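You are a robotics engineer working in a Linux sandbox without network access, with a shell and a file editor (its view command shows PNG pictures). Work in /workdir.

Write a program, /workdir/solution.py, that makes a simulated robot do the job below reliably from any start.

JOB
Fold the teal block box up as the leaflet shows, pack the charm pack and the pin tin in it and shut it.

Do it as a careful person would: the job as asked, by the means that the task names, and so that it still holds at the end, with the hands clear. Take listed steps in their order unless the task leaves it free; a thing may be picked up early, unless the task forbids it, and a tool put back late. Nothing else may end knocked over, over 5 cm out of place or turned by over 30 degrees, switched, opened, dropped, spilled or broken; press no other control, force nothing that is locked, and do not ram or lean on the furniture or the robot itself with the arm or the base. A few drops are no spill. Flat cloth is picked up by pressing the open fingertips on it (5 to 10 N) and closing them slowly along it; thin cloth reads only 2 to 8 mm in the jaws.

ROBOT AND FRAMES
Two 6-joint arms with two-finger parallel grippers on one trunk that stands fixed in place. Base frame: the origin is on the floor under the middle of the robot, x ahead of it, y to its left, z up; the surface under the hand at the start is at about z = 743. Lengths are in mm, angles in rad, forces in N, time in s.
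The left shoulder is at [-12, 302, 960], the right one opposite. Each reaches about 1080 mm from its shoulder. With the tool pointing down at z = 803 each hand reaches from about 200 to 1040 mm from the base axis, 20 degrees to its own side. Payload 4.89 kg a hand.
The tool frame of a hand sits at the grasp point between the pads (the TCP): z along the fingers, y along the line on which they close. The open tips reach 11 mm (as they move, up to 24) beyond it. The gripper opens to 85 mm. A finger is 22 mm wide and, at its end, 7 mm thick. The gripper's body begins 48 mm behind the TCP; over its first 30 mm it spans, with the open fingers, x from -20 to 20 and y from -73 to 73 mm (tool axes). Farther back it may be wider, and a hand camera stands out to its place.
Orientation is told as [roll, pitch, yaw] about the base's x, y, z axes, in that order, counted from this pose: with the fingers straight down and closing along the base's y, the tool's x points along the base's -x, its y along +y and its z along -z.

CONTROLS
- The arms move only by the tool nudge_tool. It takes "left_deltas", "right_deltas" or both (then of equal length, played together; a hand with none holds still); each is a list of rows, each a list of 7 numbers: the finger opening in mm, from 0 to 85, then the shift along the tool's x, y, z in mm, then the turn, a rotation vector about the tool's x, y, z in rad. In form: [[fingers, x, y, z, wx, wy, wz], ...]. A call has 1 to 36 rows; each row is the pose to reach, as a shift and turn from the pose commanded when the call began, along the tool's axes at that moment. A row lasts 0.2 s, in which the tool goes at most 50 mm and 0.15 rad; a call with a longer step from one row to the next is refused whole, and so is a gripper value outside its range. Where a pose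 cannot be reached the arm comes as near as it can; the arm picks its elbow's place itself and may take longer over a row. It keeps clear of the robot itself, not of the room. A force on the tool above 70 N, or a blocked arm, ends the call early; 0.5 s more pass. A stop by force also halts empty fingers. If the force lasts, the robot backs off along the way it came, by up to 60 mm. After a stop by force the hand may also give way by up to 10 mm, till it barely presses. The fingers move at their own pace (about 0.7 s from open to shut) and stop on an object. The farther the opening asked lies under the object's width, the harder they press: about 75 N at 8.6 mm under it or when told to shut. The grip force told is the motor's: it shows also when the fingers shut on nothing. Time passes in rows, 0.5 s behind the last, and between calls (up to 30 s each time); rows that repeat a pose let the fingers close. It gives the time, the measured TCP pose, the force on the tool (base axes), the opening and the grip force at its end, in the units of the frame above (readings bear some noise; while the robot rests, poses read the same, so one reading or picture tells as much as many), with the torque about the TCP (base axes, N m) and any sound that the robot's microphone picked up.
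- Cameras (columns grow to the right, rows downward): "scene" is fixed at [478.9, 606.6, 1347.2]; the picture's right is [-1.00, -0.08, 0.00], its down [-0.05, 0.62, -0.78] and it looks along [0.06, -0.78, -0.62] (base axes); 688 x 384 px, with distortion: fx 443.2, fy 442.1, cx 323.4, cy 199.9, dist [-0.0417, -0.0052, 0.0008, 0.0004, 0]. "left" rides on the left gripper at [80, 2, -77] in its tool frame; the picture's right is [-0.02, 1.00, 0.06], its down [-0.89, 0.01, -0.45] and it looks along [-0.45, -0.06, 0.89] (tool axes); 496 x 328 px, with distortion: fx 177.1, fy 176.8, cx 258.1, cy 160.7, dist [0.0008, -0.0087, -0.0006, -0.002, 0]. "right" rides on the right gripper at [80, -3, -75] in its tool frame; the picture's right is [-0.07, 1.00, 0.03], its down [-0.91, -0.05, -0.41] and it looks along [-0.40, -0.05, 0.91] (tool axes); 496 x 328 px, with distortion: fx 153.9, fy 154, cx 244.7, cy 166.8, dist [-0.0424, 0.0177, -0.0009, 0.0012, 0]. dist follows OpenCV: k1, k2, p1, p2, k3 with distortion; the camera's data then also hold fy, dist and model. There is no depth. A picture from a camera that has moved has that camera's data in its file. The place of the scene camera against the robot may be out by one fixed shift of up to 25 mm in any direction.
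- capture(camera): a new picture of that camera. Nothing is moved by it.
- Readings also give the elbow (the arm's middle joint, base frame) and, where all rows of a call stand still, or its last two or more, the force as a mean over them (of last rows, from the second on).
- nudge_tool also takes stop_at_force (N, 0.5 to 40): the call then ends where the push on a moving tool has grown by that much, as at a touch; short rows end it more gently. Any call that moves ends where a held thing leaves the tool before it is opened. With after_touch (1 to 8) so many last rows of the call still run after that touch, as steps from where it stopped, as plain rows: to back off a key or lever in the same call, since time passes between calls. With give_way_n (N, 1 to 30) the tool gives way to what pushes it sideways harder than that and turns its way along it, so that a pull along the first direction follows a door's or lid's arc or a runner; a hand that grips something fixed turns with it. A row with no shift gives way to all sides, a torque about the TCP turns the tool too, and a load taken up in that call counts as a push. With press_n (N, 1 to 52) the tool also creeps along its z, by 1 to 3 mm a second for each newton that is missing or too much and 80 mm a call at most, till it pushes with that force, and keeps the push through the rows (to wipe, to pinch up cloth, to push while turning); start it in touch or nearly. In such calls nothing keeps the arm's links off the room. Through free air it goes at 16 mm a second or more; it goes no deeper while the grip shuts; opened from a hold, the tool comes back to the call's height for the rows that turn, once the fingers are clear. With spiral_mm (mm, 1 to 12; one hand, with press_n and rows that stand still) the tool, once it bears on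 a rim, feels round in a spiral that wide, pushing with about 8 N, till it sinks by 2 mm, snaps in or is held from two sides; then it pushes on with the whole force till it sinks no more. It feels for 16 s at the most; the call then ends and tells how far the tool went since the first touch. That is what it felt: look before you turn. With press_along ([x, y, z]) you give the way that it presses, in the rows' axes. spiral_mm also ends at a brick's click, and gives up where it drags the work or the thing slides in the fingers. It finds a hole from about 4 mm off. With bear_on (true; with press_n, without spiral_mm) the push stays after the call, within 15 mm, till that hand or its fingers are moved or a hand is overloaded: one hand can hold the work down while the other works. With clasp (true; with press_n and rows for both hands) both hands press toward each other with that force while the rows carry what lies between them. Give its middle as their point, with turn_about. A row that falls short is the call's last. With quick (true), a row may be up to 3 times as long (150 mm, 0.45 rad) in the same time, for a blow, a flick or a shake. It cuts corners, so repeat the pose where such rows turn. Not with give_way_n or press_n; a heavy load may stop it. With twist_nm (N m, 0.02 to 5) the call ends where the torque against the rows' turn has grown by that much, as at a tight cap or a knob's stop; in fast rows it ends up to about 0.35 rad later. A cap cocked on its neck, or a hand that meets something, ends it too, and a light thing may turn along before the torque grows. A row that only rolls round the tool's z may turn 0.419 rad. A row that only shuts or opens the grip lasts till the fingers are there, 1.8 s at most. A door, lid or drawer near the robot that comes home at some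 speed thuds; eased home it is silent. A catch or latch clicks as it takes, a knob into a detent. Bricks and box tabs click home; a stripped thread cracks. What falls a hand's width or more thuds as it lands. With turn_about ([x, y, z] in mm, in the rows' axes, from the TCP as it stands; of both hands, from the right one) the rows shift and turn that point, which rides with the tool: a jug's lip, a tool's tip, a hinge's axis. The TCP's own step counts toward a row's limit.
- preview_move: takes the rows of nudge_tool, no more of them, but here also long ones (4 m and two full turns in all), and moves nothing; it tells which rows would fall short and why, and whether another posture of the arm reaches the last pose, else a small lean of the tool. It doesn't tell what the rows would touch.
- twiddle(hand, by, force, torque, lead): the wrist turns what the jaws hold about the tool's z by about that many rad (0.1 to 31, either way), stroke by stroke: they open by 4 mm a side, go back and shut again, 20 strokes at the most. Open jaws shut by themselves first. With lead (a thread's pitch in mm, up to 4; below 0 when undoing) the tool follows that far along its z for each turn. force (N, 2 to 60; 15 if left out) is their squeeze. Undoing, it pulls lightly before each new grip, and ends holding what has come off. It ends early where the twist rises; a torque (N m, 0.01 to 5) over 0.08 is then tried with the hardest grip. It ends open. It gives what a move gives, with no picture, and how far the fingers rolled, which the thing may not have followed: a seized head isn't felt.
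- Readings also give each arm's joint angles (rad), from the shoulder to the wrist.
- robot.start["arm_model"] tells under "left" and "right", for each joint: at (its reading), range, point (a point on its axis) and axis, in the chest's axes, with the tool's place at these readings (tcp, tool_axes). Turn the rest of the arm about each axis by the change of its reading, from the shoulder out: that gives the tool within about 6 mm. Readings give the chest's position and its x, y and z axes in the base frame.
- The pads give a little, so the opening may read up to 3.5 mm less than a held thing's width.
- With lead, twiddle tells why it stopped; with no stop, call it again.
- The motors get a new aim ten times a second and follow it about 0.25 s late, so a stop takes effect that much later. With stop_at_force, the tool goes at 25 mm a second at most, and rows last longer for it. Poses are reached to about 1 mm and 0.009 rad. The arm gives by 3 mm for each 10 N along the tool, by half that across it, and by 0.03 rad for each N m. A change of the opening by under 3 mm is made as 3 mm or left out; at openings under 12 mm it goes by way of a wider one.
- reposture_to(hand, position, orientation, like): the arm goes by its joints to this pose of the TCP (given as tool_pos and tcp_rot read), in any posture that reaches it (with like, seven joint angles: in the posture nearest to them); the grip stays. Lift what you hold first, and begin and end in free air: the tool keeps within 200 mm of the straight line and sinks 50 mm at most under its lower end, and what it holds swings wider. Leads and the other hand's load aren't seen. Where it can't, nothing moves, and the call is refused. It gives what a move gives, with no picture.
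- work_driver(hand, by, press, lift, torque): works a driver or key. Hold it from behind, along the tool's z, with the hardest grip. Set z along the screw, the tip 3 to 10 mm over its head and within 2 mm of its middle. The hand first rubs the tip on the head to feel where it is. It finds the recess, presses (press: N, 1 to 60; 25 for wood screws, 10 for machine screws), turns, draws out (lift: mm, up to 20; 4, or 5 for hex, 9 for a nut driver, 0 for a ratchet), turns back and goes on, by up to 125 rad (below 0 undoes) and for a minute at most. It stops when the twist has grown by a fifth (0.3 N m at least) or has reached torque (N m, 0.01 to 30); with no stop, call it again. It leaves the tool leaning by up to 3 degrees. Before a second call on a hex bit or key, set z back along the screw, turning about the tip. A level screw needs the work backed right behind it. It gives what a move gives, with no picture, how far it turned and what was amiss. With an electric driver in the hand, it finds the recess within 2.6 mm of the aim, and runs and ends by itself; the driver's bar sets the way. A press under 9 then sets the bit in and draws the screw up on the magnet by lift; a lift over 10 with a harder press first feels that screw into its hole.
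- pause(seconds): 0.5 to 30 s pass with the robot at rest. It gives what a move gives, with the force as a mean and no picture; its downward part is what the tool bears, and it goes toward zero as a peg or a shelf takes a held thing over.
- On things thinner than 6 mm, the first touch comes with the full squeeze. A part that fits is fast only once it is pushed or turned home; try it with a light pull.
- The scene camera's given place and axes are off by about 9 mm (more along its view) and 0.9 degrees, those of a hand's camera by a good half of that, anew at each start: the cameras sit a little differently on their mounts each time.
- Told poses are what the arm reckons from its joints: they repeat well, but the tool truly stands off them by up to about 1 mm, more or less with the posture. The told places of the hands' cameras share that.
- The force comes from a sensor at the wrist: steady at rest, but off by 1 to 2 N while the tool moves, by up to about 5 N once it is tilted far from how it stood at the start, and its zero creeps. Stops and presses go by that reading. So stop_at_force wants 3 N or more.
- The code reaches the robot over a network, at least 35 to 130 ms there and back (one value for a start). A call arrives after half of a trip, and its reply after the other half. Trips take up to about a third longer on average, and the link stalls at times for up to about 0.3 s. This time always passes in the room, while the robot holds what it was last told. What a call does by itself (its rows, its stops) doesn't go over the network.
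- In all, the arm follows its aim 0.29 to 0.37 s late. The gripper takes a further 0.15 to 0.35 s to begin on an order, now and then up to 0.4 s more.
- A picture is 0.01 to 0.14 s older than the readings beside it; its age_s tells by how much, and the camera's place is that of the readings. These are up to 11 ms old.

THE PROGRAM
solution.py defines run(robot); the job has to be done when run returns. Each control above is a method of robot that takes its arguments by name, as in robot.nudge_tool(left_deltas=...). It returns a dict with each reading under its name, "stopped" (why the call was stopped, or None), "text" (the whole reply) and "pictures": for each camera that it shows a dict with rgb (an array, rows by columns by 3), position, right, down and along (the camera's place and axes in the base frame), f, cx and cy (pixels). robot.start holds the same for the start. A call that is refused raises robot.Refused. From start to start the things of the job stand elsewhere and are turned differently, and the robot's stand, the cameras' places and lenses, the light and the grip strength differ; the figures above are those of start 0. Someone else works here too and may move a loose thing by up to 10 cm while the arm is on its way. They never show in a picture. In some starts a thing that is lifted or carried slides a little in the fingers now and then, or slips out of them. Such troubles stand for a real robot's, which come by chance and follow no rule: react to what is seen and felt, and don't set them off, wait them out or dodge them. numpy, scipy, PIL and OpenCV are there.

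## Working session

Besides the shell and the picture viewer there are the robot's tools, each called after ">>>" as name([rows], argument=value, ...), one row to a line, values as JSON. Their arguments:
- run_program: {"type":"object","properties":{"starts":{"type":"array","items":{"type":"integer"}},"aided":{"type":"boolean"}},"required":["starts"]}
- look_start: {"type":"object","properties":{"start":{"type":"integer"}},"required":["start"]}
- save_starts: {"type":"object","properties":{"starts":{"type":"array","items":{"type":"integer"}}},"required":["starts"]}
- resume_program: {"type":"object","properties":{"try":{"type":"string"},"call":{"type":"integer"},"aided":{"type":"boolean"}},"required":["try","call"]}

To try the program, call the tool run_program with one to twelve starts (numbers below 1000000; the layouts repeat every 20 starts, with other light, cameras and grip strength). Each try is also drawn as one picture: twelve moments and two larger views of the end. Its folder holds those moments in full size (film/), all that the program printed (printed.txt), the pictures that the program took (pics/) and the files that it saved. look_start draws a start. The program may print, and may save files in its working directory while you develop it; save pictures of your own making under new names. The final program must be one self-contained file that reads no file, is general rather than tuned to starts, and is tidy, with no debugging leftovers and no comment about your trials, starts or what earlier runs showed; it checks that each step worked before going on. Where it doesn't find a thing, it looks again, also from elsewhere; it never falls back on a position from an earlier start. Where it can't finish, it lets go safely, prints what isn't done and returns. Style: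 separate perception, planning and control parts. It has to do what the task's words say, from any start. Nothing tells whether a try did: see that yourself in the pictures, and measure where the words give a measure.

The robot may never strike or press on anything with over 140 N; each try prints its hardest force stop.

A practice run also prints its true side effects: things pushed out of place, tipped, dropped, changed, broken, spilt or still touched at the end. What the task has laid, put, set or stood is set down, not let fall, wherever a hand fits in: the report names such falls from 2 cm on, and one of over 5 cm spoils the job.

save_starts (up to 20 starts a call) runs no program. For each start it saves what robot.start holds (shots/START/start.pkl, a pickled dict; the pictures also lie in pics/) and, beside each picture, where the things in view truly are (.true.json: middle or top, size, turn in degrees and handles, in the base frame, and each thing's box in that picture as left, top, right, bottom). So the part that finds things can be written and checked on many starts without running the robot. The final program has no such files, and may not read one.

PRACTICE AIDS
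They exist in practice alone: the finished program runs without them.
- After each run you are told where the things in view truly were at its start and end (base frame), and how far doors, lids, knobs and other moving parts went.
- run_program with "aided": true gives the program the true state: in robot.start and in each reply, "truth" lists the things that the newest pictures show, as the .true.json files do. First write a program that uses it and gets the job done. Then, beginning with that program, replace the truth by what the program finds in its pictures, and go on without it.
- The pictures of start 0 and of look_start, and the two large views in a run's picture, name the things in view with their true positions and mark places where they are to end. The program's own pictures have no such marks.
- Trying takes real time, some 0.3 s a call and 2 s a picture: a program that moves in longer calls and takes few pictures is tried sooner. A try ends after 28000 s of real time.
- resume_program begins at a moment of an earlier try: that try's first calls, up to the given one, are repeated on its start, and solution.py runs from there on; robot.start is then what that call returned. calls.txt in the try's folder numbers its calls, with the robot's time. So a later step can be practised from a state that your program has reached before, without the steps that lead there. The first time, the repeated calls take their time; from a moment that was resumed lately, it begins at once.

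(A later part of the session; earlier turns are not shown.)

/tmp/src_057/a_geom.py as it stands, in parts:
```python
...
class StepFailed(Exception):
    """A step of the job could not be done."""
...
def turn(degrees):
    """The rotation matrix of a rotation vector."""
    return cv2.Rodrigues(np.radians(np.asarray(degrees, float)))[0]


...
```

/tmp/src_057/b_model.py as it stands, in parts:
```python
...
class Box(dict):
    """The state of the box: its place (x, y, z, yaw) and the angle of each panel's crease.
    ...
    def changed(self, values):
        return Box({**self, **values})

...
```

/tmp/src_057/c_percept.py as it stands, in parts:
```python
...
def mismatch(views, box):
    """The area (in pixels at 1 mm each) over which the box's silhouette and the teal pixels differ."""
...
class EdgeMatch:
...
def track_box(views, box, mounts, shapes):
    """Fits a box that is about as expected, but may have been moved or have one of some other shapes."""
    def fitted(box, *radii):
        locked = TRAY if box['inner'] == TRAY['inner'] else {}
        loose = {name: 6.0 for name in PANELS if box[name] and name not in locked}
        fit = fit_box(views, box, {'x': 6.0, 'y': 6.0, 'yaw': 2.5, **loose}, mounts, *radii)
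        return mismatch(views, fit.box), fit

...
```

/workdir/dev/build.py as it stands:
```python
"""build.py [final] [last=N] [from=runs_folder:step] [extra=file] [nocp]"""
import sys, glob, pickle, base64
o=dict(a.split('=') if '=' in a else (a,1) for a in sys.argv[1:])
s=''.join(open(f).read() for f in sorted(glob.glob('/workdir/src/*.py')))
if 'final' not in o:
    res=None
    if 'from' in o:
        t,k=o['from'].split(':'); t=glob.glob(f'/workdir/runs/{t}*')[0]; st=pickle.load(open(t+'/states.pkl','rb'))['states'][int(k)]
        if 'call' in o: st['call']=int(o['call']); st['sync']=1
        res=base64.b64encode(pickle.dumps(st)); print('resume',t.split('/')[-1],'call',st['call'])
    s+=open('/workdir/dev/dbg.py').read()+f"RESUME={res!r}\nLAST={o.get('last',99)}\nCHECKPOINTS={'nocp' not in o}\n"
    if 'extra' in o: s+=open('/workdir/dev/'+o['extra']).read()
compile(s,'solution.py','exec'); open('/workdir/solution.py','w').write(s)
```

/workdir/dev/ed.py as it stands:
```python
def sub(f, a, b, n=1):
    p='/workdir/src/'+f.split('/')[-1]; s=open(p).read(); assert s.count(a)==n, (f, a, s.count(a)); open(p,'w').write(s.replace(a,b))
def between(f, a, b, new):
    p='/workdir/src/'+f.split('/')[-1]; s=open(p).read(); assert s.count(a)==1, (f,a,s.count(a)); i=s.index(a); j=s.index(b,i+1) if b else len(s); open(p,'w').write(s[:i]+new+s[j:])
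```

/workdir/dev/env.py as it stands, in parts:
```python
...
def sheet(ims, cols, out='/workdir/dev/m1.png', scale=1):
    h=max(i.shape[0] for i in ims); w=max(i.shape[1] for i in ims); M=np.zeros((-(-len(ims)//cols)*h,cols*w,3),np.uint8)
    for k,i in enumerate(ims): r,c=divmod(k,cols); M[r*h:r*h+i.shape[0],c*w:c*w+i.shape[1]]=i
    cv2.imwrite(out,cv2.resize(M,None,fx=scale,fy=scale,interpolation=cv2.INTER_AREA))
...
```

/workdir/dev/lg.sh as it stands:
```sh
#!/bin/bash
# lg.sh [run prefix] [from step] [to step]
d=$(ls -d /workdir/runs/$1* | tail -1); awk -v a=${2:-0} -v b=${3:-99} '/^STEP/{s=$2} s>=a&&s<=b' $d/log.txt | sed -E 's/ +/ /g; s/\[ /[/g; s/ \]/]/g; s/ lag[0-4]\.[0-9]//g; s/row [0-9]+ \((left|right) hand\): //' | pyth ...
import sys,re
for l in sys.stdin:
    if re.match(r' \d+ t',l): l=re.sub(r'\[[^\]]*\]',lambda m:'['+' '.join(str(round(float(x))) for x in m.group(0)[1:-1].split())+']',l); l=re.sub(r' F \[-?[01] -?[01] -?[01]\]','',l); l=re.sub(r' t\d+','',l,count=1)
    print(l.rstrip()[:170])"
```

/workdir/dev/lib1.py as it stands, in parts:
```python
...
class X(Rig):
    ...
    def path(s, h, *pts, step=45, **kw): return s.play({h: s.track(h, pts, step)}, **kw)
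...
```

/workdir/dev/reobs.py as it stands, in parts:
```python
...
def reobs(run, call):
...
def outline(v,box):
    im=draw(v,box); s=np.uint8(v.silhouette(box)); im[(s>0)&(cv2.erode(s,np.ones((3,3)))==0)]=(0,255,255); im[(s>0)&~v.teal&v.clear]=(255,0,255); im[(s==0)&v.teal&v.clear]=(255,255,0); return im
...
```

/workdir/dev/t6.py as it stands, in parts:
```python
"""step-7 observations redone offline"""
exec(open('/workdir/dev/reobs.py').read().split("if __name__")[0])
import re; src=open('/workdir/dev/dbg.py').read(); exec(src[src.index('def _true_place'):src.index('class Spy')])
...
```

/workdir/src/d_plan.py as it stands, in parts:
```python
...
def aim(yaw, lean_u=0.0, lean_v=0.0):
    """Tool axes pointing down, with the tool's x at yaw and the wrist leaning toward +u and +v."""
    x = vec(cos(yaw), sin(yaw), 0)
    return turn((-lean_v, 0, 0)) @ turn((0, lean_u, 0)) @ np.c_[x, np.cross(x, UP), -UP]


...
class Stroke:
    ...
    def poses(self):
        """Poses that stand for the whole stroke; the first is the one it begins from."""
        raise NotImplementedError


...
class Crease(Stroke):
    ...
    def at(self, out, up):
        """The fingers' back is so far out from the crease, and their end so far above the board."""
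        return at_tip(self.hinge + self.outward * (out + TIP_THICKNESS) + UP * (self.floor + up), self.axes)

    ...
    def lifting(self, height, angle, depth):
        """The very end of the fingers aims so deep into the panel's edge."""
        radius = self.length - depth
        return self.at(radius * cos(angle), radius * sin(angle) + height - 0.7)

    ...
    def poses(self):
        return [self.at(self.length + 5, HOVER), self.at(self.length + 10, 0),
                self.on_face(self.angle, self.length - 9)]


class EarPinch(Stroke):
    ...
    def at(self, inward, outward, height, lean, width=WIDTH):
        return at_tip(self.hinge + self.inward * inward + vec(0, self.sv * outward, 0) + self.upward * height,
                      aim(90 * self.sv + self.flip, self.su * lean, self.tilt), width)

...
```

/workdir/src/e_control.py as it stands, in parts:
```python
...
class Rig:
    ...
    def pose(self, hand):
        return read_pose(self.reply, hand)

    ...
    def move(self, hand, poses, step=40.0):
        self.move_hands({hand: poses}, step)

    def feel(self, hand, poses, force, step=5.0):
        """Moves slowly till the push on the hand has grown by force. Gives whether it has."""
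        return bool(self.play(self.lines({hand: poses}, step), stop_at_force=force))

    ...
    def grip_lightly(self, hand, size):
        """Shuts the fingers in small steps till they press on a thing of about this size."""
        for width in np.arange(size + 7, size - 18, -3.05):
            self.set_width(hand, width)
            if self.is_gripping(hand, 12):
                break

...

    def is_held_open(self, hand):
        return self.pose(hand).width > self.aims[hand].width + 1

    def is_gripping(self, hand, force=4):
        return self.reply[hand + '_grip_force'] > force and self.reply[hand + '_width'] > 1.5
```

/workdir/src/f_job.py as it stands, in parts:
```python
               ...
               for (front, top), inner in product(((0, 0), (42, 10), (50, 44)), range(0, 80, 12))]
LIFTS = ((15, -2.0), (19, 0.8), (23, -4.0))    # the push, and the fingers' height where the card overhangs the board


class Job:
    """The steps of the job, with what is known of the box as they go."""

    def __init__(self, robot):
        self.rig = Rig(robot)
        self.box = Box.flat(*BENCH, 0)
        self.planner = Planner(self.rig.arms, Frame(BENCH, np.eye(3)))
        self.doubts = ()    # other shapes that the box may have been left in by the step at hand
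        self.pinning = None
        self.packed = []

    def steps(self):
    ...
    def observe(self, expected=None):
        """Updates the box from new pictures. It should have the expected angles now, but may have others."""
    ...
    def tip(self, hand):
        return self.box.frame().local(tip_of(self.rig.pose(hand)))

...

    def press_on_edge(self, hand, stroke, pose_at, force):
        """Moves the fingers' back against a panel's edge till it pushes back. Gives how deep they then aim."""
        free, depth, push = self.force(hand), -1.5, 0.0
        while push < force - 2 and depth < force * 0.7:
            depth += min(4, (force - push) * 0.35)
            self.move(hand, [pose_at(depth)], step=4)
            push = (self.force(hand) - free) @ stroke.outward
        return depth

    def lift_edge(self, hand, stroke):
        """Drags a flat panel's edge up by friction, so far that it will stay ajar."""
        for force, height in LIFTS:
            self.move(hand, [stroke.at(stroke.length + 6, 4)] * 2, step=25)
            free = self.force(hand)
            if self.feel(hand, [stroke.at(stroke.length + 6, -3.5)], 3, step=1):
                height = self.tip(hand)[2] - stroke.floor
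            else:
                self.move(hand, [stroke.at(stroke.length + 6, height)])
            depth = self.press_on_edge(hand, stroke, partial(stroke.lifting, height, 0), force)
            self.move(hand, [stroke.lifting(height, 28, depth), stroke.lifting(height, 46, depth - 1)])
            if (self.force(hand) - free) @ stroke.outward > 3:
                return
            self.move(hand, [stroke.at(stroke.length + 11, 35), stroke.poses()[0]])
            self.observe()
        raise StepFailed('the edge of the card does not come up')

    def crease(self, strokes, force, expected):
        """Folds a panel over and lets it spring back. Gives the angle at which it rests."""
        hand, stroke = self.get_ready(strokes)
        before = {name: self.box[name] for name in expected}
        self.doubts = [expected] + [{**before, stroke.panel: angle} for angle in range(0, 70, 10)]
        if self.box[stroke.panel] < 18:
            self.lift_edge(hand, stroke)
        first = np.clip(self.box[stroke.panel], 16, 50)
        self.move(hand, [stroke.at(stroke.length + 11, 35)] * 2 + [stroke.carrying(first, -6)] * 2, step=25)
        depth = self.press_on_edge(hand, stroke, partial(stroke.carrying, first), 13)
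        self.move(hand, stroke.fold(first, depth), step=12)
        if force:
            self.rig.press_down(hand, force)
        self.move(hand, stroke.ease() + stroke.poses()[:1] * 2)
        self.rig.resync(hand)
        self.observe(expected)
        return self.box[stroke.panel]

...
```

```bash
cd /workdir && rm -rf /tmp/src_057; cp -r src /tmp/src_057; bash dev/lg.sh 057_start217 5 5 | cut -c1-130; bash dev/lg.sh 054_start207 5 5 | cut -c1-130 | head -16; grep -n "class EarFold" -A40 src/d_plan.py | head -60; grep -n "def ear_strokes" -A8 src/d_plan.py; grep -n "^class " src/d_plan.py
```

```text
STEP 5 fold in the left front ear call 97
 98 r4 [0 -16 96] lag23.3
 99 l6 [1 14 106] F [1 0 -2] r6 [-167 -126 104] w50.4/50 g0
 match 0.95 cpu 0.2
 OBS 102 err [1.2 -0.1 -0.6] -0.1
 103 l5 [1 15 9] F [1 -1 -2]
 104 l4 [0 15 4] lag5.3 F [-10 4 37]
 105 l4 [0 15 4] F [-3 1 44]
 106 r13 [-76 -54 32] w50.4/50 g0 lfe=144
 107 r1 [-78 -54 28] F [-5 2 3] w10.0/12 g3 ls=92 lfe=170
 108 r1 [-78 -54 32] F [0 0 2] w50.4/50 g0 ls=87 lfe=144
 109 r14 [-75 -55 102] F [0 1 2] w50.0/50 g0 ls=90 lfe=94
 match 1.00 cpu 0.4
 OBS 112 err [0.3 -0.5 -0.6] 0.1 lfe 20/94
FAILED the ear still stands out
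 113 l4 [-2 17 88] lag21.8 F [0 0 -2]
 114 r2 [-75 -53 112] w50.0/50 g0
 match 0.97 cpu 0.4
 OBS 117 err [0.5 -0. -0.6] 0.0 lfe 20/94
 118 l4 [0 15 106] F [1 0 -2] r4 [-127 -127 102] w50.0/50 g0
 match 0.98 cpu 0.4
 OBS 121 err [1. 0.2 -0.6] -0.0 lbe 92/89
 122 l5 [0 14 9] F [1 0 -2]
 123 l4 [0 15 4] lag5.2 F [-9 3 37]
 124 l4 [0 15 4] F [-3 1 44]
 125 r11 [-76 -55 32] w50.4/50 g0 lfe=142
 126 r1 [-77 -55 28] F [-2 -1 2] w12.0/12 g2 ls=92 lfe=167
 127 r1 [-77 -55 31] w50.0/50 g0 ls=88 lfe=142
 128 r14 [-76 -55 101] w50.0/50 g0 ls=90 lfe=97
 match 1.00 cpu 0.4
 OBS 131 err [0.6 -0.2 -0.6] 0.2 lbe 92/89 lfe 29/97
FAILED the ear still stands out
 132 l4 [-2 16 88] lag22.0 F [1 0 -2]
 133 r2 [-75 -54 111] w50.0/50 g0
 match 0.97 cpu 0.4
 OBS 136 err [0.1 0.2 -0.6] -0.1 lbe 92/89 lfe 92/97
 137 l4 [0 14 107] F [0 0 -2] r4 [-128 -127 103] F [0 1 2] w50.0/50 g0
 match 0.98 cpu 0.4
 OBS 140 err [0.6 0.4 -0.6] -0.1 lbe 92/89
 141 l5 [0 14 10]
 142 l4 [0 14 4] lag5.2 F [-9 4 38]
 143 l4 [0 14 4] F [-2 -2 44]
 144 r11 [-77 -54 33] w50.0/50 g0 ls=88 lfe=143
 145 r1 [-77 -54 29] F [-1 -1 2] w12.4/12 g1 ls=92 lfe=167
 146 r1 [-76 -54 32] w50.4/50 g0 ls=88 lfe=142
 147 r14 [-76 -55 102] F [0 0 2] w50.4/50 g0 ls=90 lfe=97
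 match 0.96 cpu 0.4
 OBS 150 err [0.5 -0.3 -0.6] 0.0 lbe 92/89 lfe 89/97
END err [0.5 -0.3 -0.6] 0.0 lbe 92/89 lfe 89/97
STEP 5 fold in the left front ear call 89
 90 r4 [-33 -32 94] lag24.6
 91 l17 [0 15 105] r17 [-169 -126 100] w50.4/50 g0
 match 0.93 cpu 0.2
 OBS 94 err [0.3 0.7 -0.2] 0.1
 95 l5 [-1 15 8]
 96 l4 [-1 15 4] lag5.2 F [-5 7 39]
 97 l4 [-1 15 4] F [-2 -1 43]
 98 r13 [-77 -54 31] w50.4/50 g0 ls=87 lfe=143
 99 r1 [-77 -54 28] w11.7/12 g0 ls=90 lfe=168
 100 r1 [-77 -55 31] w50.7/50 g0 ls=86 lfe=142
 101 r14 [-77 -54 101] w50.7/50 g0 ls=90 lfe=98
 match 1.00 cpu 0.4
 OBS 104 err [0.3 0.1 -0.2] 0.0 lfe 30/98
FAILED the ear still stands out
 105 l4 [-3 18 91] lag19.5
348:def ear_strokes(panel, box):
349-    wall = 90 - box['side', panel[1]]
350-    return [costing(EarPinch(panel, box, flip, tilt, *leans), rank + abs(tilt) / 7)
351-            for flip, tilt, (rank, leans) in product((0, 180), (0, -12, 12),
352-                                                     enumerate([(wall, wall), (-12, wall), (-22, -5)]))]
353-
354-
355-def swing_strokes():
356-    return [costing(LidSwing(across, flip, tilt, lean), abs(across) / 25 + abs(tilt) / 20 + (40 - lean) / 10)
41:class Stroke:
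62:class Crease(Stroke):
110:class EarPinch(Stroke):
157:class LidSwing(Stroke):
183:class Pusher(Stroke):
201:class WallRaise(Pusher):
239:class RollOver(Pusher):
271:class LidPush(Pusher):
296:class FlapTuck(Pusher):
375:class Planner:
```

```bash
cd /workdir && bash dev/lg.sh 057_start215 1 1 | cut -c1-110 | grep -v match
```

```text
STEP 1 fold up the left side call 16
 17 l18 [30 -1 108] r18 [-144 1 100]
 OBS 20 err [0.2 0.1 0.2] -0.3
 21 l5 [30 0 11]
 22 l4 [30 0 8] F [-8 -2 42]
 23 l4 [30 0 7] F [-4 3 42]
 24 r5 [-145 0 5]
 25 r8 [-146 1 -3]
 26 r1 [-146 1 -2]
 27 r3 [-143 1 -1] F [-14 0 3]
 28 r2 [-122 1 36]
 29 r3 [-144 0 101]
 OBS 32 err [0.4 -1.2 0.2] -0.3
 33 r5 [-146 1 5]
 34 r8 [-145 1 -2]
 35 r1 [-146 1 1]
 36 r3 [-138 1 3] F [-3 1 4]
 37 r1 [-134 1 3] F [-3 1 4]
 38 r1 [-130 1 3] F [-2 1 4]
 39 r1 [-126 1 3] F [-2 1 4]
 40 r2 [-114 1 29]
 41 r3 [-144 1 100]
 OBS 44 err [0.2 -0.7 0.2] 0.0
 45 r5 [-145 1 4]
 46 r8 [-146 1 -3]
 47 r1 [-146 1 -4]
 48 r3 [-145 1 -3] lag6.6 F [-20 -1 5]
 49 r1 [-145 1 -3] lag7.1 F [-24 -2 8]
 50 r2 [-122 0 33]
 51 r3 [-144 1 100]
 OBS 54 err [-0. -1. 0.2] -0.2
FAILED the edge of the card does not come up
 55 l4 [26 1 94] lag16.4
 56 r2 [-145 1 110]
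 OBS 59 err [0.2 -0.4 0.2] -0.2
 60 l2 [30 0 108] r2 [-146 0 100]
 OBS 63 err [0.2 -0.3 0.2] -0.2
 64 l5 [30 0 11]
 65 l4 [30 0 7] F [-11 1 43]
 66 l4 [30 0 7] F [-4 0 45]
 67 r5 [-148 0 4]
 68 r8 [-148 0 -3]
 69 r1 [-148 0 -2]
 70 r3 [-141 0 0] F [-5 -2 6]
 71 r1 [-140 0 0] lag5.2 F [-10 -3 8]
 72 r1 [-140 0 0] lag6.2 F [-14 -4 8]
 73 r2 [-126 0 33] lag6.0 F [-15 -1 6] ls=40
 74 r6 [-152 0 3] ls=15
 75 r3 [-145 0 3] F [-4 2 0]
 76 r1 [-145 0 4] F [-12 0 2]
 77 r17 [-48 0 22] lag10.8 F [-13 -4 22] ls=150 lbe=-37 lfe=-37
 78 r4 [-44 0 14] F [-9 -8 39] ls=162 lbe=-79 lfe=-79
 79 r13 [-147 -1 82] lag17.8 ls=89 lbe=-40 lfe=-40
 OBS 82 err [0.3 -1.4 0.2] -0.3
END err [0.3 -1.4 0.2] -0.3
```

```bash
cd /workdir && grep -n "^def track_box" -B34 -A26 src/c_percept.py; cat dev/reobs.py | head -30
```

```text
244-    """
245-    count = len(freedom)
246-    prior = vec([box[key] for key in freedom], mounts.values.ravel())
247-    spread = block_diag(np.diag(list(freedom.values())), mounts.spread)
248-
249-    def apply(offset):
250-        values = prior + spread @ offset
251-        seats = values[count:].reshape(-1, 6)
252-        for view in views:
253-            view.remount(seats[CAMERAS.index(view.name)])
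254-        return box.changed(dict(zip(freedom, values))), seats
255-
256-    def errors(offset):
257-        frames = apply(offset)[0].placements()
258-        return np.hstack([match.errors(frames) for match in matches])
259-
260-    offset, identity = np.zeros(len(prior)), np.eye(len(prior))
261-    for radius in radii:
262-        state = apply(offset)[0]
263-        matches = [EdgeMatch(view, state, radius) for view in views]
264-        residual = errors(offset)
265-        slopes = np.column_stack([(errors(offset + 0.01 * row) - residual) / 0.01 for row in identity])
266-        step = np.zeros(len(prior))
267-        for _ in range(6):
268-            weights = 0.25 / (1 + ((residual + slopes @ step) / (0.5 * radius)) ** 2)
269-            certainty = slopes.T * weights @ slopes + identity
270-            step = -np.linalg.solve(certainty, slopes.T * weights @ residual + offset)
271-        offset = offset + step
272-    match = np.count_nonzero(np.abs(errors(offset)) < 2.5) / max(40, sum(match.expected for match in matches))
273-    variance = (spread @ np.linalg.solve(certainty, spread.T))[count:, count:] + (0.12 * TOLD_MOUNTS.spread) ** 2
274-    state, seats = apply(offset)
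275-    return Fit(state, Mounts(seats, np.linalg.cholesky(variance)), match)
276-
277-
278:def track_box(views, box, mounts, shapes):
279-    """Fits a box that is about as expected, but may have been moved or have one of some other shapes."""
280-    def fitted(box, *radii):
281-        locked = TRAY if box['inner'] == TRAY['inner'] else {}
282-        loose = {name: 6.0 for name in PANELS if box[name] and name not in locked}
283-        fit = fit_box(views, box, {'x': 6.0, 'y': 6.0, 'yaw': 2.5, **loose}, mounts, *radii)
284-        return mismatch(views, fit.box), fit
285-
286-    error, fit = fitted(box)
287-    if fit.match < 0.7:
288-        found = find_box(views, box, 160, box['yaw'] + np.arange(-60, 61, 3)) or box
289-        error, fit = max((error, fit), fitted(found, WIDE_RADII), key=lambda option: option[1].match)
290-    if shapes:
291-        for view in views:
292-            view.remount(mounts.values[CAMERAS.index(view.name)])
293-        rivals = (place.changed(shape) for place, shape in product((box, fit.box), shapes))
294-        rival_error, rival = fitted(min(rivals, key=partial(mismatch, views)))
295-        if rival_error < error - 150:
296-            fit = rival
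297-    return fit
298-
299-
"""reobs.py run call : redo an observation offline and draw it"""
exec(open('/workdir/dev/env.py').read()); import json
def reobs(run, call):
    D=glob.glob(f'/workdir/runs/{run}*')[0]; d=pickle.load(open(D+'/states.pkl','rb'))
    i=[s[0]+3 for s in d['seen']].index(call); n,box,a,rep,m=d['seen'][i]; m=Mounts(*m)
    arms={h:Arm(d['start'],h) for h in HANDS}; best=None
    F={c:sorted(glob.glob(D+f'/pics/*_{c}.png')) for c in CAMERAS}
    caps=[int(l.split()[0].rstrip(':.')) for l in open(D+'/calls.txt') if 'capture' in l and l.split()[0].rstrip(':.').isdigit()]
    k=(caps.index(call)-len(caps))//3
    pics={c:{**json.load(open(F[c][k][:-4]+'.json')),'rgb':cv2.imread(F[c][k])[:,:,::-1]} for c in CAMERAS}
    box=Box(box).changed(a[0] if a and a[0] else {})
    return mkviews(arms,rep,pics,m),box,m,(a[1] if len(a)>1 else ())
def outline(v,box):
    im=draw(v,box); s=np.uint8(v.silhouette(box)); im[(s>0)&(cv2.erode(s,np.ones((3,3)))==0)]=(0,255,255); im[(s>0)&~v.teal&v.clear]=(255,0,255); im[(s==0)&v.teal&v.clear]=(255,255,0); return im
if __name__=='__main__':
    views,box,m,o=reobs(sys.argv[1],int(sys.argv[2])); f=track_box(views,box,m,()); g=track_box(views,box,m,o)
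    print(f.match,[round(mismatch([v],f.box)) for v in views],g.match,[round(mismatch([v],g.box)) for v in views])
    sheet([outline(v,f.box)[:328,:496] for v in views],3)
```

```bash
cd /workdir && grep -n "^def mismatch" -A12 src/c_percept.py; grep -n "def silhouette" -A14 src/c_percept.py; cat > /tmp/t.py <<'E'
__name__='x'
exec(open('/workdir/dev/reobs.py').read())
ims=[]
for run,call in (('057_start217',112),('054_start207',104)):
    views,box,m,o=reobs(run,call); sh=[{('ear',-1,-1):a} for a in range(-40,91,10)]
    f=track_box(views,box,m,()); a=[round(mismatch([v],f.box)) for v in views]; ims+=[outline(v,f.box)[:328,:496] for v in views]
    g=track_box(views,box,m,sh)
    print(f.match,a,g.match,[round(mismatch([v],g.box)) for v in views],g.box['ear',-1,-1],[round(mismatch([v],g.box.changed({('ear',-1,-1):92}))) for v in views])
sheet(ims,3,'/tmp/v.png',0.9)
E
python3 /tmp/t.py
```

```text
94:def mismatch(views, box):
95-    """The area (in pixels at 1 mm each) over which the box's silhouette and the teal pixels differ."""
96-    total = 0.0
97-    for view in views:
98-        scale = min(2.0, np.linalg.norm(view.camera.origin - box.frame().origin) / view.lens[0, 0])
99-        total += scale ** 2 * np.count_nonzero((view.silhouette(box) ^ view.teal) & view.clear)
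100-    return total
101-
102-
103-def search_plane(views, images, shape, middle, reach, yaws, cell):
104-    """Slides and turns a flat shape about a point of a level plane, on which the images are averaged.
105-
106-    The shape is a list of (polygon, sign), painted in turn. Its score is the mean value under its
87:    def silhouette(self, box):
88-        frames = box.placements()
89-        heights = self.face_heights(frames)
90-        mask = self.render(frames[name](at_height(PANELS[name].outline, heights[name])) for name in PANELS)
91-        return cv2.morphologyEx(mask, cv2.MORPH_CLOSE, np.ones((3, 3), np.uint8)) > 0
92-
93-
94-def mismatch(views, box):
95-    """The area (in pixels at 1 mm each) over which the box's silhouette and the teal pixels differ."""
96-    total = 0.0
97-    for view in views:
98-        scale = min(2.0, np.linalg.norm(view.camera.origin - box.frame().origin) / view.lens[0, 0])
99-        total += scale ** 2 * np.count_nonzero((view.silhouette(box) ^ view.teal) & view.clear)
100-    return total
101-
0.9753086419753086 [2910, 2714, 11964] 1.0 [2911, 2601, 11924] 19.896851895059662 [2911, 2586, 11924]
0.963302752293578 [2763, 6779, 628] 1.0 [2764, 6563, 624] 29.781184287837526 [2764, 6533, 624]
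```

View /tmp/v.png

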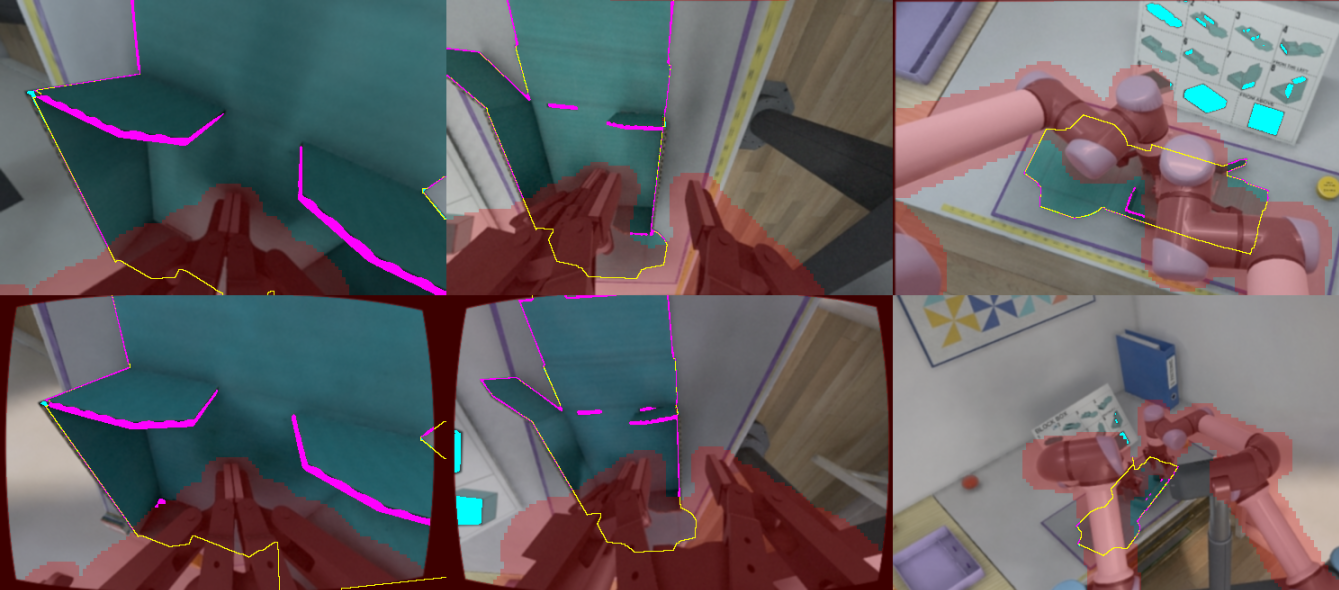

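```bash
cd /workdir && cat > /tmp/e.py <<'E'
import sys; sys.path.insert(0,'dev')
from ed import *
D='src/d_plan.py'; F='src/f_job.py'; C='src/e_control.py'; P='src/c_percept.py'
sub(P,'''        rivals = (place.changed(shape) for place, shape in product((box, fit.box), shapes))
        rival_error, rival = fitted(min(rivals, key=partial(mismatch, views)))
        if rival_error < error - 150:
''','''        place, shape = min(product((box, fit.box), shapes), key=lambda pair: mismatch(views, Box.changed(*pair)))
        rival_error, rival = fitted(place.changed(shape))
        as_expected = rival.box.changed({name: fit.box[name] for name in shape})
        if rival_error < min(error, mismatch(views, as_expected)) - 150:
''')
between(F,"    def press_on_edge(","    def crease(",'''    def press_on_edge(self, hand, stroke, force, *levels):
        """Moves the fingers' back against a panel's edge till it pushes back. Gives how deep they then aim.

        A level gives the pose for a depth; the push is made up on each level in turn.
        """
        free, depth, push = self.force(hand), -1.5, 0.0
        for pose_at in levels:
            while True:
                depth += min(4, (force - push) * 0.35)
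                self.move(hand, [pose_at(depth)], step=4)
                push = (self.force(hand) - free) @ stroke.outward
                if push > force - 2 or depth > force * 0.7:
                    break
        return depth

    def lift_edge(self, hand, stroke):
        """Drags a flat panel's edge up by friction, so far that it will stay ajar.

        Where no board is felt beside the card, the fingers begin low and then get above the board's rim.
        """
        for force, height in LIFTS:
            self.move(hand, [stroke.at(stroke.length + 6, 4)] * 2, step=25)
            free, heights = self.force(hand), [height - 2, height]
            if self.feel(hand, [stroke.at(stroke.length + 6, -3.5)], 3, step=1):
                heights = [self.tip(hand)[2] - stroke.floor]
            depth = self.press_on_edge(hand, stroke, force, *(partial(stroke.lifting, z, 0) for z in heights))
            self.move(hand, [stroke.lifting(heights[-1], 28, depth), stroke.lifting(heights[-1], 46, depth - 1)])
            if (self.force(hand) - free) @ stroke.outward > 3:
                return
            self.move(hand, [stroke.at(stroke.length + 11, 35), stroke.poses()[0]])
            self.observe()
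        raise StepFailed('the edge of the card does not come up')

''')
sub(F,"LIFTS = ((15, -2.0), (19, 0.8), (23, -4.0))    # the push, and the fingers' height where the card overhangs the board","LIFTS = ((15, -0.5), (19, 0.5), (23, -1.5))    # the push, and the fingers' height where they miss the board")
E
python3 /tmp/e.py; sed -n 62,108p src/d_plan.py; python3 /tmp/t.py; python3 dev/build.py from=057_start215:1 last=2
```

```text
class Crease(Stroke):
    """Shut fingers lift a flat panel's edge by friction, then get under it and fold it over."""

    def __init__(self, panel, length, angle, along, flip, lean):
        self.panel, self.length, self.angle = panel, length, angle
        self.outward = PANELS[panel].outward
        self.sideways = np.abs(np.cross(UP, self.outward))
        self.hinge = PANELS[panel].hinge * (1, 1, 0) + self.sideways * along
        self.axes = aim(90 * self.sideways[1] + flip, *(lean * self.sideways[:2]))
        self.floor = tip_extent(self.axes, UP)
        self.pins = LID_PINS if PANELS[panel].parent == 'lid' else BOTTOM_PINS
        self.shapes = [{panel: 0.6 * angle}, {panel: min(angle, 172)}]

    def at(self, out, up):
        """The fingers' back is so far out from the crease, and their end so far above the board."""
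        return at_tip(self.hinge + self.outward * (out + TIP_THICKNESS) + UP * (self.floor + up), self.axes)

    def on_face(self, angle, radius):
        return self.at(radius * cos(angle) + CARD / 2 * sin(angle),
                       radius * sin(angle) + CARD / 2 * (1 - cos(angle)))

    def lever(self, pin):
        return abs((pin - self.hinge) @ self.sideways)

    def lifting(self, height, angle, depth):
        """The very end of the fingers aims so deep into the panel's edge."""
        radius = self.length - depth
        return self.at(radius * cos(angle), radius * sin(angle) + height - 0.7)

    def carrying(self, angle, depth):
        """The thick part of the fingers aims so deep into the panel's edge."""
        return self.at(self.length * cos(angle) + FINGER_THICKNESS - TIP_THICKNESS - depth,
                       max(3, self.length * sin(angle) - 13))

    def fold(self, first, depth):
        """The edge rides on the fingers' back till the panel's face meets their end."""
        path = [self.carrying(angle, depth) for angle in np.linspace(first, 56, 4)[1:]]
        return path + [self.on_face(angle, self.length - 9) for angle in np.arange(self.angle, 70, -10)[::-1]]

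    def ease(self):
        path = [self.on_face(angle, self.length - 13) for angle in np.arange(self.angle, 60, -12)]
        return path + [self.at(self.length - 10, 35)]

    def poses(self):
        return [self.at(self.length + 5, HOVER), self.at(self.length + 10, 0),
                self.on_face(self.angle, self.length - 9)]

0.9753086419753086 [2910, 2714, 11964] 0.9753086419753086 [2911, 2558, 11964] 89.07566179431412 [2911, 2553, 11964]
0.963302752293578 [2763, 6779, 628] 0.963302752293578 [2735, 6637, 636] 88.95494692878658 [2735, 6637, 636]
resume 057_start215 call 16
```

```bash
cd /workdir && sed -i 's/LIFTS = ((15, -0.5), (19, 0.5), (23, -1.5))/LIFTS = ((15, -0.5), (19, -1.3), (23, 0.2))/' src/f_job.py && python3 dev/build.py from=057_start215:1 last=1; bash dev/lg.sh 057_start207 12 12 | cut -c1-120 | sed -n 6,34p; bash dev/lg.sh 057_start209 13 13 | cut -c1-120 | sed -n 10,32p
```

```text
resume 057_start215 call 16
 ITEM pin tin [-26.8 -336.6 0.] err [-3.4 -0.1] -8.0
 284 l4 [-24 -335 46] w85.0/85 g0
 285 l13 [-24 -336 6] lag9.0 w85.0/85 g0 FELT
 286 l2 [-24 -335 19] w85.0/85 g0
 287 l1 [-24 -339 12] w59.3/59 g0
 288 l1 [-24 -340 12] w56.4/56 g0
 289 l1 [-25 -340 11] w53.3/53 g0
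 290 l1 [-25 -340 11] w50.4/50 g0
 291 l1 [-25 -340 11] w48.9/47 g82
 292 l4 [-25 -340 11] w51.2/47 g2 the held thing left the tool
 293 l3 [-25 -340 10] w48.9/47 g32
 294 l7 [-25 -341 26] lag62.8 w47.3/47 g0 the held thing left the tool
FAILED stopped in the held thing left the tool; the commanded pose is now the measured one
 295 l4 [-25 -341 110] w47.3/47 g0
 296 r2 [-216 -251 245]
 297 l2 [-26 -335 97] w84.8/85 g0 r2 [-218 -250 236]
 ITEM pin tin [-26.2 -337.4 0.] err [-2.4 -0.1] -8.0
 301 l4 [-26 -335 47] w84.8/85 g0
 302 l13 [-26 -335 6] lag8.9 w85.0/85 g0 FELT
 303 l2 [-26 -335 19] w84.8/85 g0
 304 l1 [-26 -339 12] w59.3/59 g0
 305 l1 [-27 -340 12] w55.9/56 g0
 306 l1 [-27 -340 11] w53.3/53 g0
 307 l1 [-27 -340 10] w49.9/50 g1
 308 l1 [-27 -340 11] w48.4/47 g81
 309 l4 [-26 -340 11] w48.4/47 g9 the held thing left the tool
 310 l3 [-26 -340 10] w48.4/47 g9 the held thing left the tool
 311 l1 [-26 -339 11] w56.4/47 g1 the held thing left the tool
 312 l1 [-27 -340 10] w48.4/47 g10
 327 r1 [-220 -299 7] w53.2/50 g18
 328 r4 [-220 -299 7] w53.2/50 g18
 329 r7 [-220 -299 84] w49.2/50 g0 the held thing left the tool
FAILED stopped in the held thing left the tool; the commanded pose is now the measured one
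 330 l2 [-28 344 246]
 331 r2 [-220 -299 110] w49.6/50 g0
 332 l2 [-27 344 236] r2 [-219 -296 95] w85.0/85 g0
 ITEM pin tin [-220.2 -295. 0.] err [-2.9 1.3] 8.0
 336 r4 [-220 -294 45] w85.0/85 g0
 337 r13 [-220 -295 2] lag7.5 w85.0/85 g0 FELT
 338 r2 [-220 -295 16] w85.0/85 g0
 339 r1 [-221 -296 8] w59.2/59 g0
 340 r1 [-221 -296 7] w56.4/56 g0
 341 r1 [-221 -296 6] w53.2/53 g0
 342 r1 [-221 -296 7] w53.2/50 g17
 343 r4 [-221 -296 7] w53.2/50 g17
 344 r7 [-221 -296 85] w53.2/50 g17
 345 r11 [-1 33 88] w53.2/50 g18
 match 0.80 cpu 0.2
 OBS 348 err [0.4 -2.2 -0.8] 0.4 wt 87/90
 349 r6 [0 33 28] w53.2/50 g18
 350 r11 [0 33 10] lag11.2 w53.2/50 g17 FELT
 351 r1 [0 34 13] w66.0/66 g0
```

>>> resume_program(try="057_start215", call=16, aided=true)

```text
start 215: the program ran to its end; ended at 65 s after 33 calls; force stops 0; side effects: kit is still touched; picture: runs/058_start215/film.png
truly, at the start (base frame, mm): teal block box middle [511.0, 192.0, 743.0], turned 2.0 degrees; charm pack middle [510.0, -233.0, 751.0], turned 3.0 degrees; teal block box inside top [511.0, 194.0, 744.0], turned 2.0 degrees; pin tin middle [701.0, -90.0, 753.0], turned -110.0 degrees; teal block box inner wall middle [518.0, 20.0, 743.0], turned to 0.0 degrees (shut 90.0, open 0.0); teal block box wall top middle [516.0, 49.0, 743.0], turned to -0.0 degrees (shut 90.0, open 0.0); teal block box front wall middle [515.0, 79.0, 743.0], turned to -0.0 degrees (shut 90.0, open 0.0); teal block box right front ear middle [623.0, 84.0, 743.0], turned to -0.0 degrees (shut 90.0, open 0.0); teal block box right back ear middle [614.0, 309.0, 743.0], turned to 0.0 degrees (shut 90.0, open 0.0); teal block box left front ear middle [407.0, 75.0, 743.0], turned to -0.0 degrees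 (shut 90.0, open 0.0); purple-edged project board middle [556.0, 120.0, 737.0], turned -78.0 degrees; teal block box back wall middle [506.0, 305.0, 743.0], turned to -0.0 degrees (shut 90.0, open 0.0); teal block box right side middle [619.0, 197.0, 743.0], turned to -0.0 degrees (shut 90.0, open 0.0); teal block box right lid wing middle [599.0, 421.0, 743.0], turned to 0.0 degrees (shut 90.0, open 0.0); teal block box lid middle [502.0, 413.0, 743.0], turned to -0.0 degrees (shut 90.0, open 0.0); teal block box left back ear middle [398.0, 300.0, 743.0], turned to 0.0 degrees (shut 90.0, open 0.0)
truly, at the end (base frame, mm): teal block box middle [512.0, 192.0, 743.0], turned 2.0 degrees; charm pack middle [510.0, -233.0, 751.0], turned 3.0 degrees; teal block box inside top [512.0, 194.0, 744.0], turned 2.0 degrees; pin tin middle [702.0, -90.0, 753.0], turned -110.0 degrees; teal block box left side middle [405.0, 188.0, 752.0], turned to 20.8 degrees (shut 90.0, open 0.0); teal block box right side middle [620.0, 197.0, 743.0], turned to 0.0 degrees (shut 90.0, open 0.0); purple-edged project board middle [556.0, 120.0, 737.0], turned -78.0 degrees; teal block box back wall middle [507.0, 306.0, 743.0], turned to 0.0 degrees (shut 90.0, open 0.0); teal block box left back ear middle [401.0, 301.0, 752.0], turned to 0.0 degrees (shut 90.0, open 0.0); teal block box left front ear middle [410.0, 76.0, 752.0], turned to 0.0 degrees (shut 90.0, open 0.0); teal block box right back ear middle [615.0, 309.0, 743.0], turned to 0.0 degrees (shut 90.0, open 0.0); teal block box front wall middle [516.0, 79.0, 743.0], turned to -0.0 degrees (shut 90.0, open 0.0); teal block box right front ear middle [624.0, 84.0, 743.0], turned to -0.0 degrees (shut 90.0, open 0.0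); teal block box wall top middle [517.0, 49.0, 743.0], turned to -0.0 degrees (shut 90.0, open 0.0); teal block box inner wall middle [518.0, 20.0, 743.0], turned to -0.0 degrees (shut 90.0, open 0.0); teal block box lid middle [503.0, 413.0, 743.0], turned to -0.0 degrees (shut 90.0, open 0.0)
truly, parts that move: teal block box inner wall turns from 90 (shut) to 0 (open) degrees: 0 at the start, 0 to 0 on the way, -0 at the end; teal block box wall top turns from 90 (shut) to 0 (open) degrees: -0 at the start, -0 to -0 on the way, -0 at the end; teal block box front wall turns from 90 (shut) to 0 (open) degrees: -0 at the start, -0 to -0 on the way, -0 at the end; teal block box right front ear turns from 90 (shut) to 0 (open) degrees: -0 at the start, -0 to -0 on the way, -0 at the end; teal block box right back ear turns from 90 (shut) to 0 (open) degrees: 0 at the start, 0 to 0 on the way, 0 at the end; teal block box left front ear turns from 90 (shut) to 0 (open) degrees: -0 at the start, -0 to -0 on the way, 0 at the end; teal block box back wall turns from 90 (shut) to 0 (open) degrees: -0 at the start, -0 to -0 on the way, 0 at the end; teal block box right side turns from 90 (shut) to 0 (open) degrees: -0 at the start, -0 to -0 on the way, 0 at the end
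Traceback (most recent call last):
  File "solution.py", line 1937, in run
    reason = attempt(job, logged); _report(job, 'END item' if i in (0, 12, 13) else 'END')
  File "solution.py", line 1834, in attempt
    return step()
  File "solution.py", line 1935, in logged
    try: return step()
                ~~~~^^
  File "solution.py", line 1638, in fold_side
    if self.crease(strokes, 40, {('side', su): 85, ('ear', su, 1): -36, ('ear', su, -1): -36}) < 68:
       ~~~~~~~~~~~^^^^^^^^^^^^^^^^^^^^^^^^^^^^^^^^^^^^^^^^^^^^^^^^^^^^^^^^^^^^^^^^^^^^^^^^^^^^
  File "solution.py", line 1627, in crease
    depth = self.press_on_edge(hand, stroke, partial(stroke.carrying, first), 13)
  File "solution.py", line 1593, in press_on_edge
    depth += min(4, (force - push) * 0.35)
                     ~~~~~~^~~~~~
TypeError: unsupported operand type(s) for -: 'functools.partial' and 'float'

t=65 calls=49 real=70
```

```bash
cd /workdir && bash dev/lg.sh 058_start215 1 1 | cut -c1-110 | grep -v match
```

```text
STEP 1 fold up the left side call 17
 18 l18 [30 0 108] r18 [-144 1 100]
 OBS 21 err [0.3 -0. 0.2] -0.3
 22 l5 [30 0 11]
 23 l4 [30 0 7] F [-10 0 43]
 24 l4 [30 0 7] F [-3 0 45]
 25 r5 [-145 0 5]
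 26 r8 [-145 1 -3]
 27 r3 [-144 1 -2] lag5.2 F [-16 -1 4]
 28 r1 [-144 1 -2] F [-14 2 -1]
 29 r2 [-122 1 37]
 30 r3 [-144 1 101]
 OBS 33 err [0.4 -1.2 0.2] -0.3
 34 r5 [-146 1 4]
 35 r8 [-145 1 -3]
 36 r3 [-144 1 -3] lag5.2 F [-18 1 5]
 37 r1 [-144 1 -3] lag5.3 F [-18 3 0]
 38 r2 [-122 1 36]
 39 r3 [-144 1 101]
 OBS 42 err [0.5 -1. 0.2] -0.3
 43 r5 [-146 1 4]
 44 r8 [-146 1 -3]
 45 r3 [-146 1 -3] lag6.5 F [-19 1 1]
 46 r1 [-145 1 -3] lag7.6 F [-22 1 1]
 47 r1 [-145 1 -3] lag7.5 F [-23 1 0]
 48 r2 [-124 1 37] F [-9 0 3] ls=50
 49 r6 [-150 1 3] ls=21
```

```bash
cd /workdir && cat > /tmp/e.py <<'E'
import sys; sys.path.insert(0,'dev')
from ed import *
D='src/d_plan.py'; F='src/f_job.py'; C='src/e_control.py'; P='src/c_percept.py'
between(F,"    def press_on_edge(","    def crease(",'''    def press_on_edge(self, hand, stroke, pose_at, force):
        """Moves the fingers' back against a panel's edge till it pushes back. Gives how deep they then aim."""
        free, depth, push = self.force(hand), -1.5, 0.0
        while push < force - 2 and depth < force * 0.7:
            depth += min(4, (force - push) * 0.35)
            self.move(hand, [pose_at(depth)], step=4)
            push = (self.force(hand) - free) @ stroke.outward
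        return depth

    def lift_edge(self, hand, stroke):
        """Drags a flat panel's edge up by friction, so far that it will stay ajar."""
        for force, beside in LIFTS:
            self.move(hand, [stroke.at(stroke.length + beside, 5)] * 2, step=25)
            free, height = self.force(hand), -2.0
            if self.feel(hand, [stroke.at(stroke.length + beside, -3.5)], 3, step=1):
                height = self.tip(hand)[2] - stroke.floor
            else:
                self.move(hand, [stroke.at(stroke.length + beside, height)])
            depth = self.press_on_edge(hand, stroke, partial(stroke.lifting, height, 0), force)
            self.move(hand, [stroke.lifting(height, 28, depth), stroke.lifting(height, 46, depth - 1)])
            if (self.force(hand) - free) @ stroke.outward > 3:
                return
            self.move(hand, [stroke.at(stroke.length + 11, 35), stroke.poses()[0]])
            self.observe()
        raise StepFailed('the edge of the card does not come up')

''')
between(F,"LIFTS = ","\n\n\nclass Job","LIFTS = ((15, 6), (19, 2.5), (23, 4))    # the push, and how far beside the edge the fingers feel for the board")
sub(C,"            if self.is_gripping(hand, 12):\n","            if self.is_gripping(hand, 12) and self.is_held_open(hand, 2.5):\n")
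sub(C,'''    def is_held_open(self, hand):
        return self.pose(hand).width > self.aims[hand].width + 1
''','''    def is_held_open(self, hand, by=1.0):
        return self.pose(hand).width > self.aims[hand].width + by
''')
E
python3 /tmp/e.py; python3 dev/build.py from=057_start215:1 last=1
```

```text
resume 057_start215 call 16
```

>>> resume_program(try="057_start215", call=16, aided=true)

```text
start 215: the program ran to its end; ended at 69 s after 33 calls; force stops 0; side effects: kit is still touched; picture: runs/059_start215/film.png
truly, at the start (base frame, mm): teal block box middle [511.0, 192.0, 743.0], turned 2.0 degrees; charm pack middle [510.0, -233.0, 751.0], turned 3.0 degrees; teal block box inside top [511.0, 194.0, 744.0], turned 2.0 degrees; pin tin middle [701.0, -90.0, 753.0], turned -110.0 degrees; teal block box inner wall middle [518.0, 20.0, 743.0], turned to 0.0 degrees (shut 90.0, open 0.0); teal block box wall top middle [516.0, 49.0, 743.0], turned to -0.0 degrees (shut 90.0, open 0.0); teal block box front wall middle [515.0, 79.0, 743.0], turned to -0.0 degrees (shut 90.0, open 0.0); teal block box right front ear middle [623.0, 84.0, 743.0], turned to -0.0 degrees (shut 90.0, open 0.0); teal block box right back ear middle [614.0, 309.0, 743.0], turned to 0.0 degrees (shut 90.0, open 0.0); teal block box left front ear middle [407.0, 75.0, 743.0], turned to -0.0 degrees (shut 90.0, open 0.0); purple-edged project board middle [556.0, 120.0, 737.0], turned -78.0 degrees; teal block box back wall middle [506.0, 305.0, 743.0], turned to -0.0 degrees (shut 90.0, open 0.0); teal block box right side middle [619.0, 197.0, 743.0], turned to -0.0 degrees (shut 90.0, open 0.0); teal block box right lid wing middle [599.0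, 421.0, 743.0], turned to 0.0 degrees (shut 90.0, open 0.0); teal block box lid middle [502.0, 413.0, 743.0], turned to -0.0 degrees (shut 90.0, open 0.0); teal block box left back ear middle [398.0, 300.0, 743.0], turned to 0.0 degrees (shut 90.0, open 0.0)
truly, at the end (base frame, mm): teal block box middle [512.0, 192.0, 743.0], turned 2.0 degrees; charm pack middle [510.0, -233.0, 751.0], turned 3.0 degrees; teal block box inside top [512.0, 194.0, 744.0], turned 2.0 degrees; pin tin middle [702.0, -90.0, 753.0], turned -110.0 degrees; teal block box right side middle [620.0, 197.0, 743.0], turned to 0.0 degrees (shut 90.0, open 0.0); purple-edged project board middle [556.0, 120.0, 737.0], turned -78.0 degrees; teal block box left side middle [430.0, 189.0, 770.0], turned to 88.7 degrees (shut 90.0, open 0.0); teal block box back wall middle [507.0, 306.0, 743.0], turned to 0.0 degrees (shut 90.0, open 0.0); teal block box front wall middle [516.0, 79.0, 743.0], turned to 0.0 degrees (shut 90.0, open 0.0); teal block box right back ear middle [615.0, 309.0, 743.0], turned to 0.0 degrees (shut 90.0, open 0.0); teal block box left front ear middle [415.0, 83.0, 769.0], turned to -39.8 degrees (shut 90.0, open 0.0); teal block box left back ear middle [407.0, 294.0, 769.0], turned to -39.7 degrees (shut 90.0, open 0.0); teal block box right front ear middle [624.0, 84.0, 743.0], turned to 0.0 degrees (shut 90.0, open 0.0); teal block box wall top middle [517.0, 49.0, 743.0], turned to -0.0 degrees (shut 90.0, open 0.0); teal block box inner wall middle [518.0, 20.0, 743.0], turned to -0.0 degrees (shut 90.0, open 0.0); teal block box lid middle [503.0, 414.0, 743.0], turned to -0.0 degrees (shut 90.0, open 0.0)
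truly, parts that move: teal block box inner wall turns from 90 (shut) to 0 (open) degrees: 0 at the start, 0 to 0 on the way, -0 at the end; teal block box wall top turns from 90 (shut) to 0 (open) degrees: -0 at the start, -0 to -0 on the way, -0 at the end; teal block box front wall turns from 90 (shut) to 0 (open) degrees: -0 at the start, -0 to -0 on the way, 0 at the end; teal block box right front ear turns from 90 (shut) to 0 (open) degrees: -0 at the start, -0 to -0 on the way, 0 at the end; teal block box right back ear turns from 90 (shut) to 0 (open) degrees: 0 at the start, 0 to 0 on the way, 0 at the end; teal block box left front ear turns from 90 (shut) to 0 (open) degrees: -0 at the start, -78.8 to -0 on the way, -39.8 at the end; teal block box back wall turns from 90 (shut) to 0 (open) degrees: -0 at the start, -0 to -0 on the way, 0 at the end; teal block box right side turns from 90 (shut) to 0 (open) degrees: -0 at the start, -0 to -0 on the way, 0 at the end
t=69 calls=49 real=75
```

```bash
cd /workdir && bash dev/lg.sh 059_start215 1 1 | cut -c1-110 | grep -v match
```

```text
STEP 1 fold up the left side call 17
 18 l18 [30 0 108] r18 [-145 1 100]
 OBS 21 err [0.3 -0.6 0.2] -0.2
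 22 l5 [30 0 11]
 23 l4 [30 0 8] F [-10 0 43]
 24 l4 [30 0 7] F [-2 0 42]
 25 r5 [-146 1 6]
 26 r9 [-146 1 -2]
 27 r1 [-145 0 -1]
 28 r3 [-144 1 -1] lag5.0 F [-16 1 4]
 29 r2 [-122 1 36]
 30 r3 [-144 1 100]
 OBS 33 err [0.4 -1.1 0.2] -0.3
 34 r5 [-142 1 6]
 35 r9 [-143 1 0] FELT
 36 r2 [-140 0 0] F [-5 1 2]
 37 r2 [-139 1 0] F [-13 0 3]
 38 r1 [-139 1 0] lag5.6 F [-18 0 4]
 39 r2 [-125 1 34] lag5.3 F [-15 1 7] ls=42
 40 r6 [-151 1 3] ls=16
 41 r3 [-145 0 3] F [-8 0 0]
 42 r1 [-145 0 3] F [-13 0 2]
 43 r17 [-48 0 22] lag10.6 F [-14 -6 22] ls=151 lbe=-39 lfe=-39
 44 r4 [-44 0 15] F [-11 -8 39] ls=162 lbe=-79 lfe=-79
 45 r13 [-144 0 81] lag18.7 ls=89 lbe=-40 lfe=-40
 OBS 48 err [0.3 -1. 0.2] -0.5
END err [0.3 -1. 0.2] -0.5
```

```bash
cd /workdir && python3 dev/build.py; rm -rf /tmp/src_060; cp -r src /tmp/src_060
```

```text
(no output)
```

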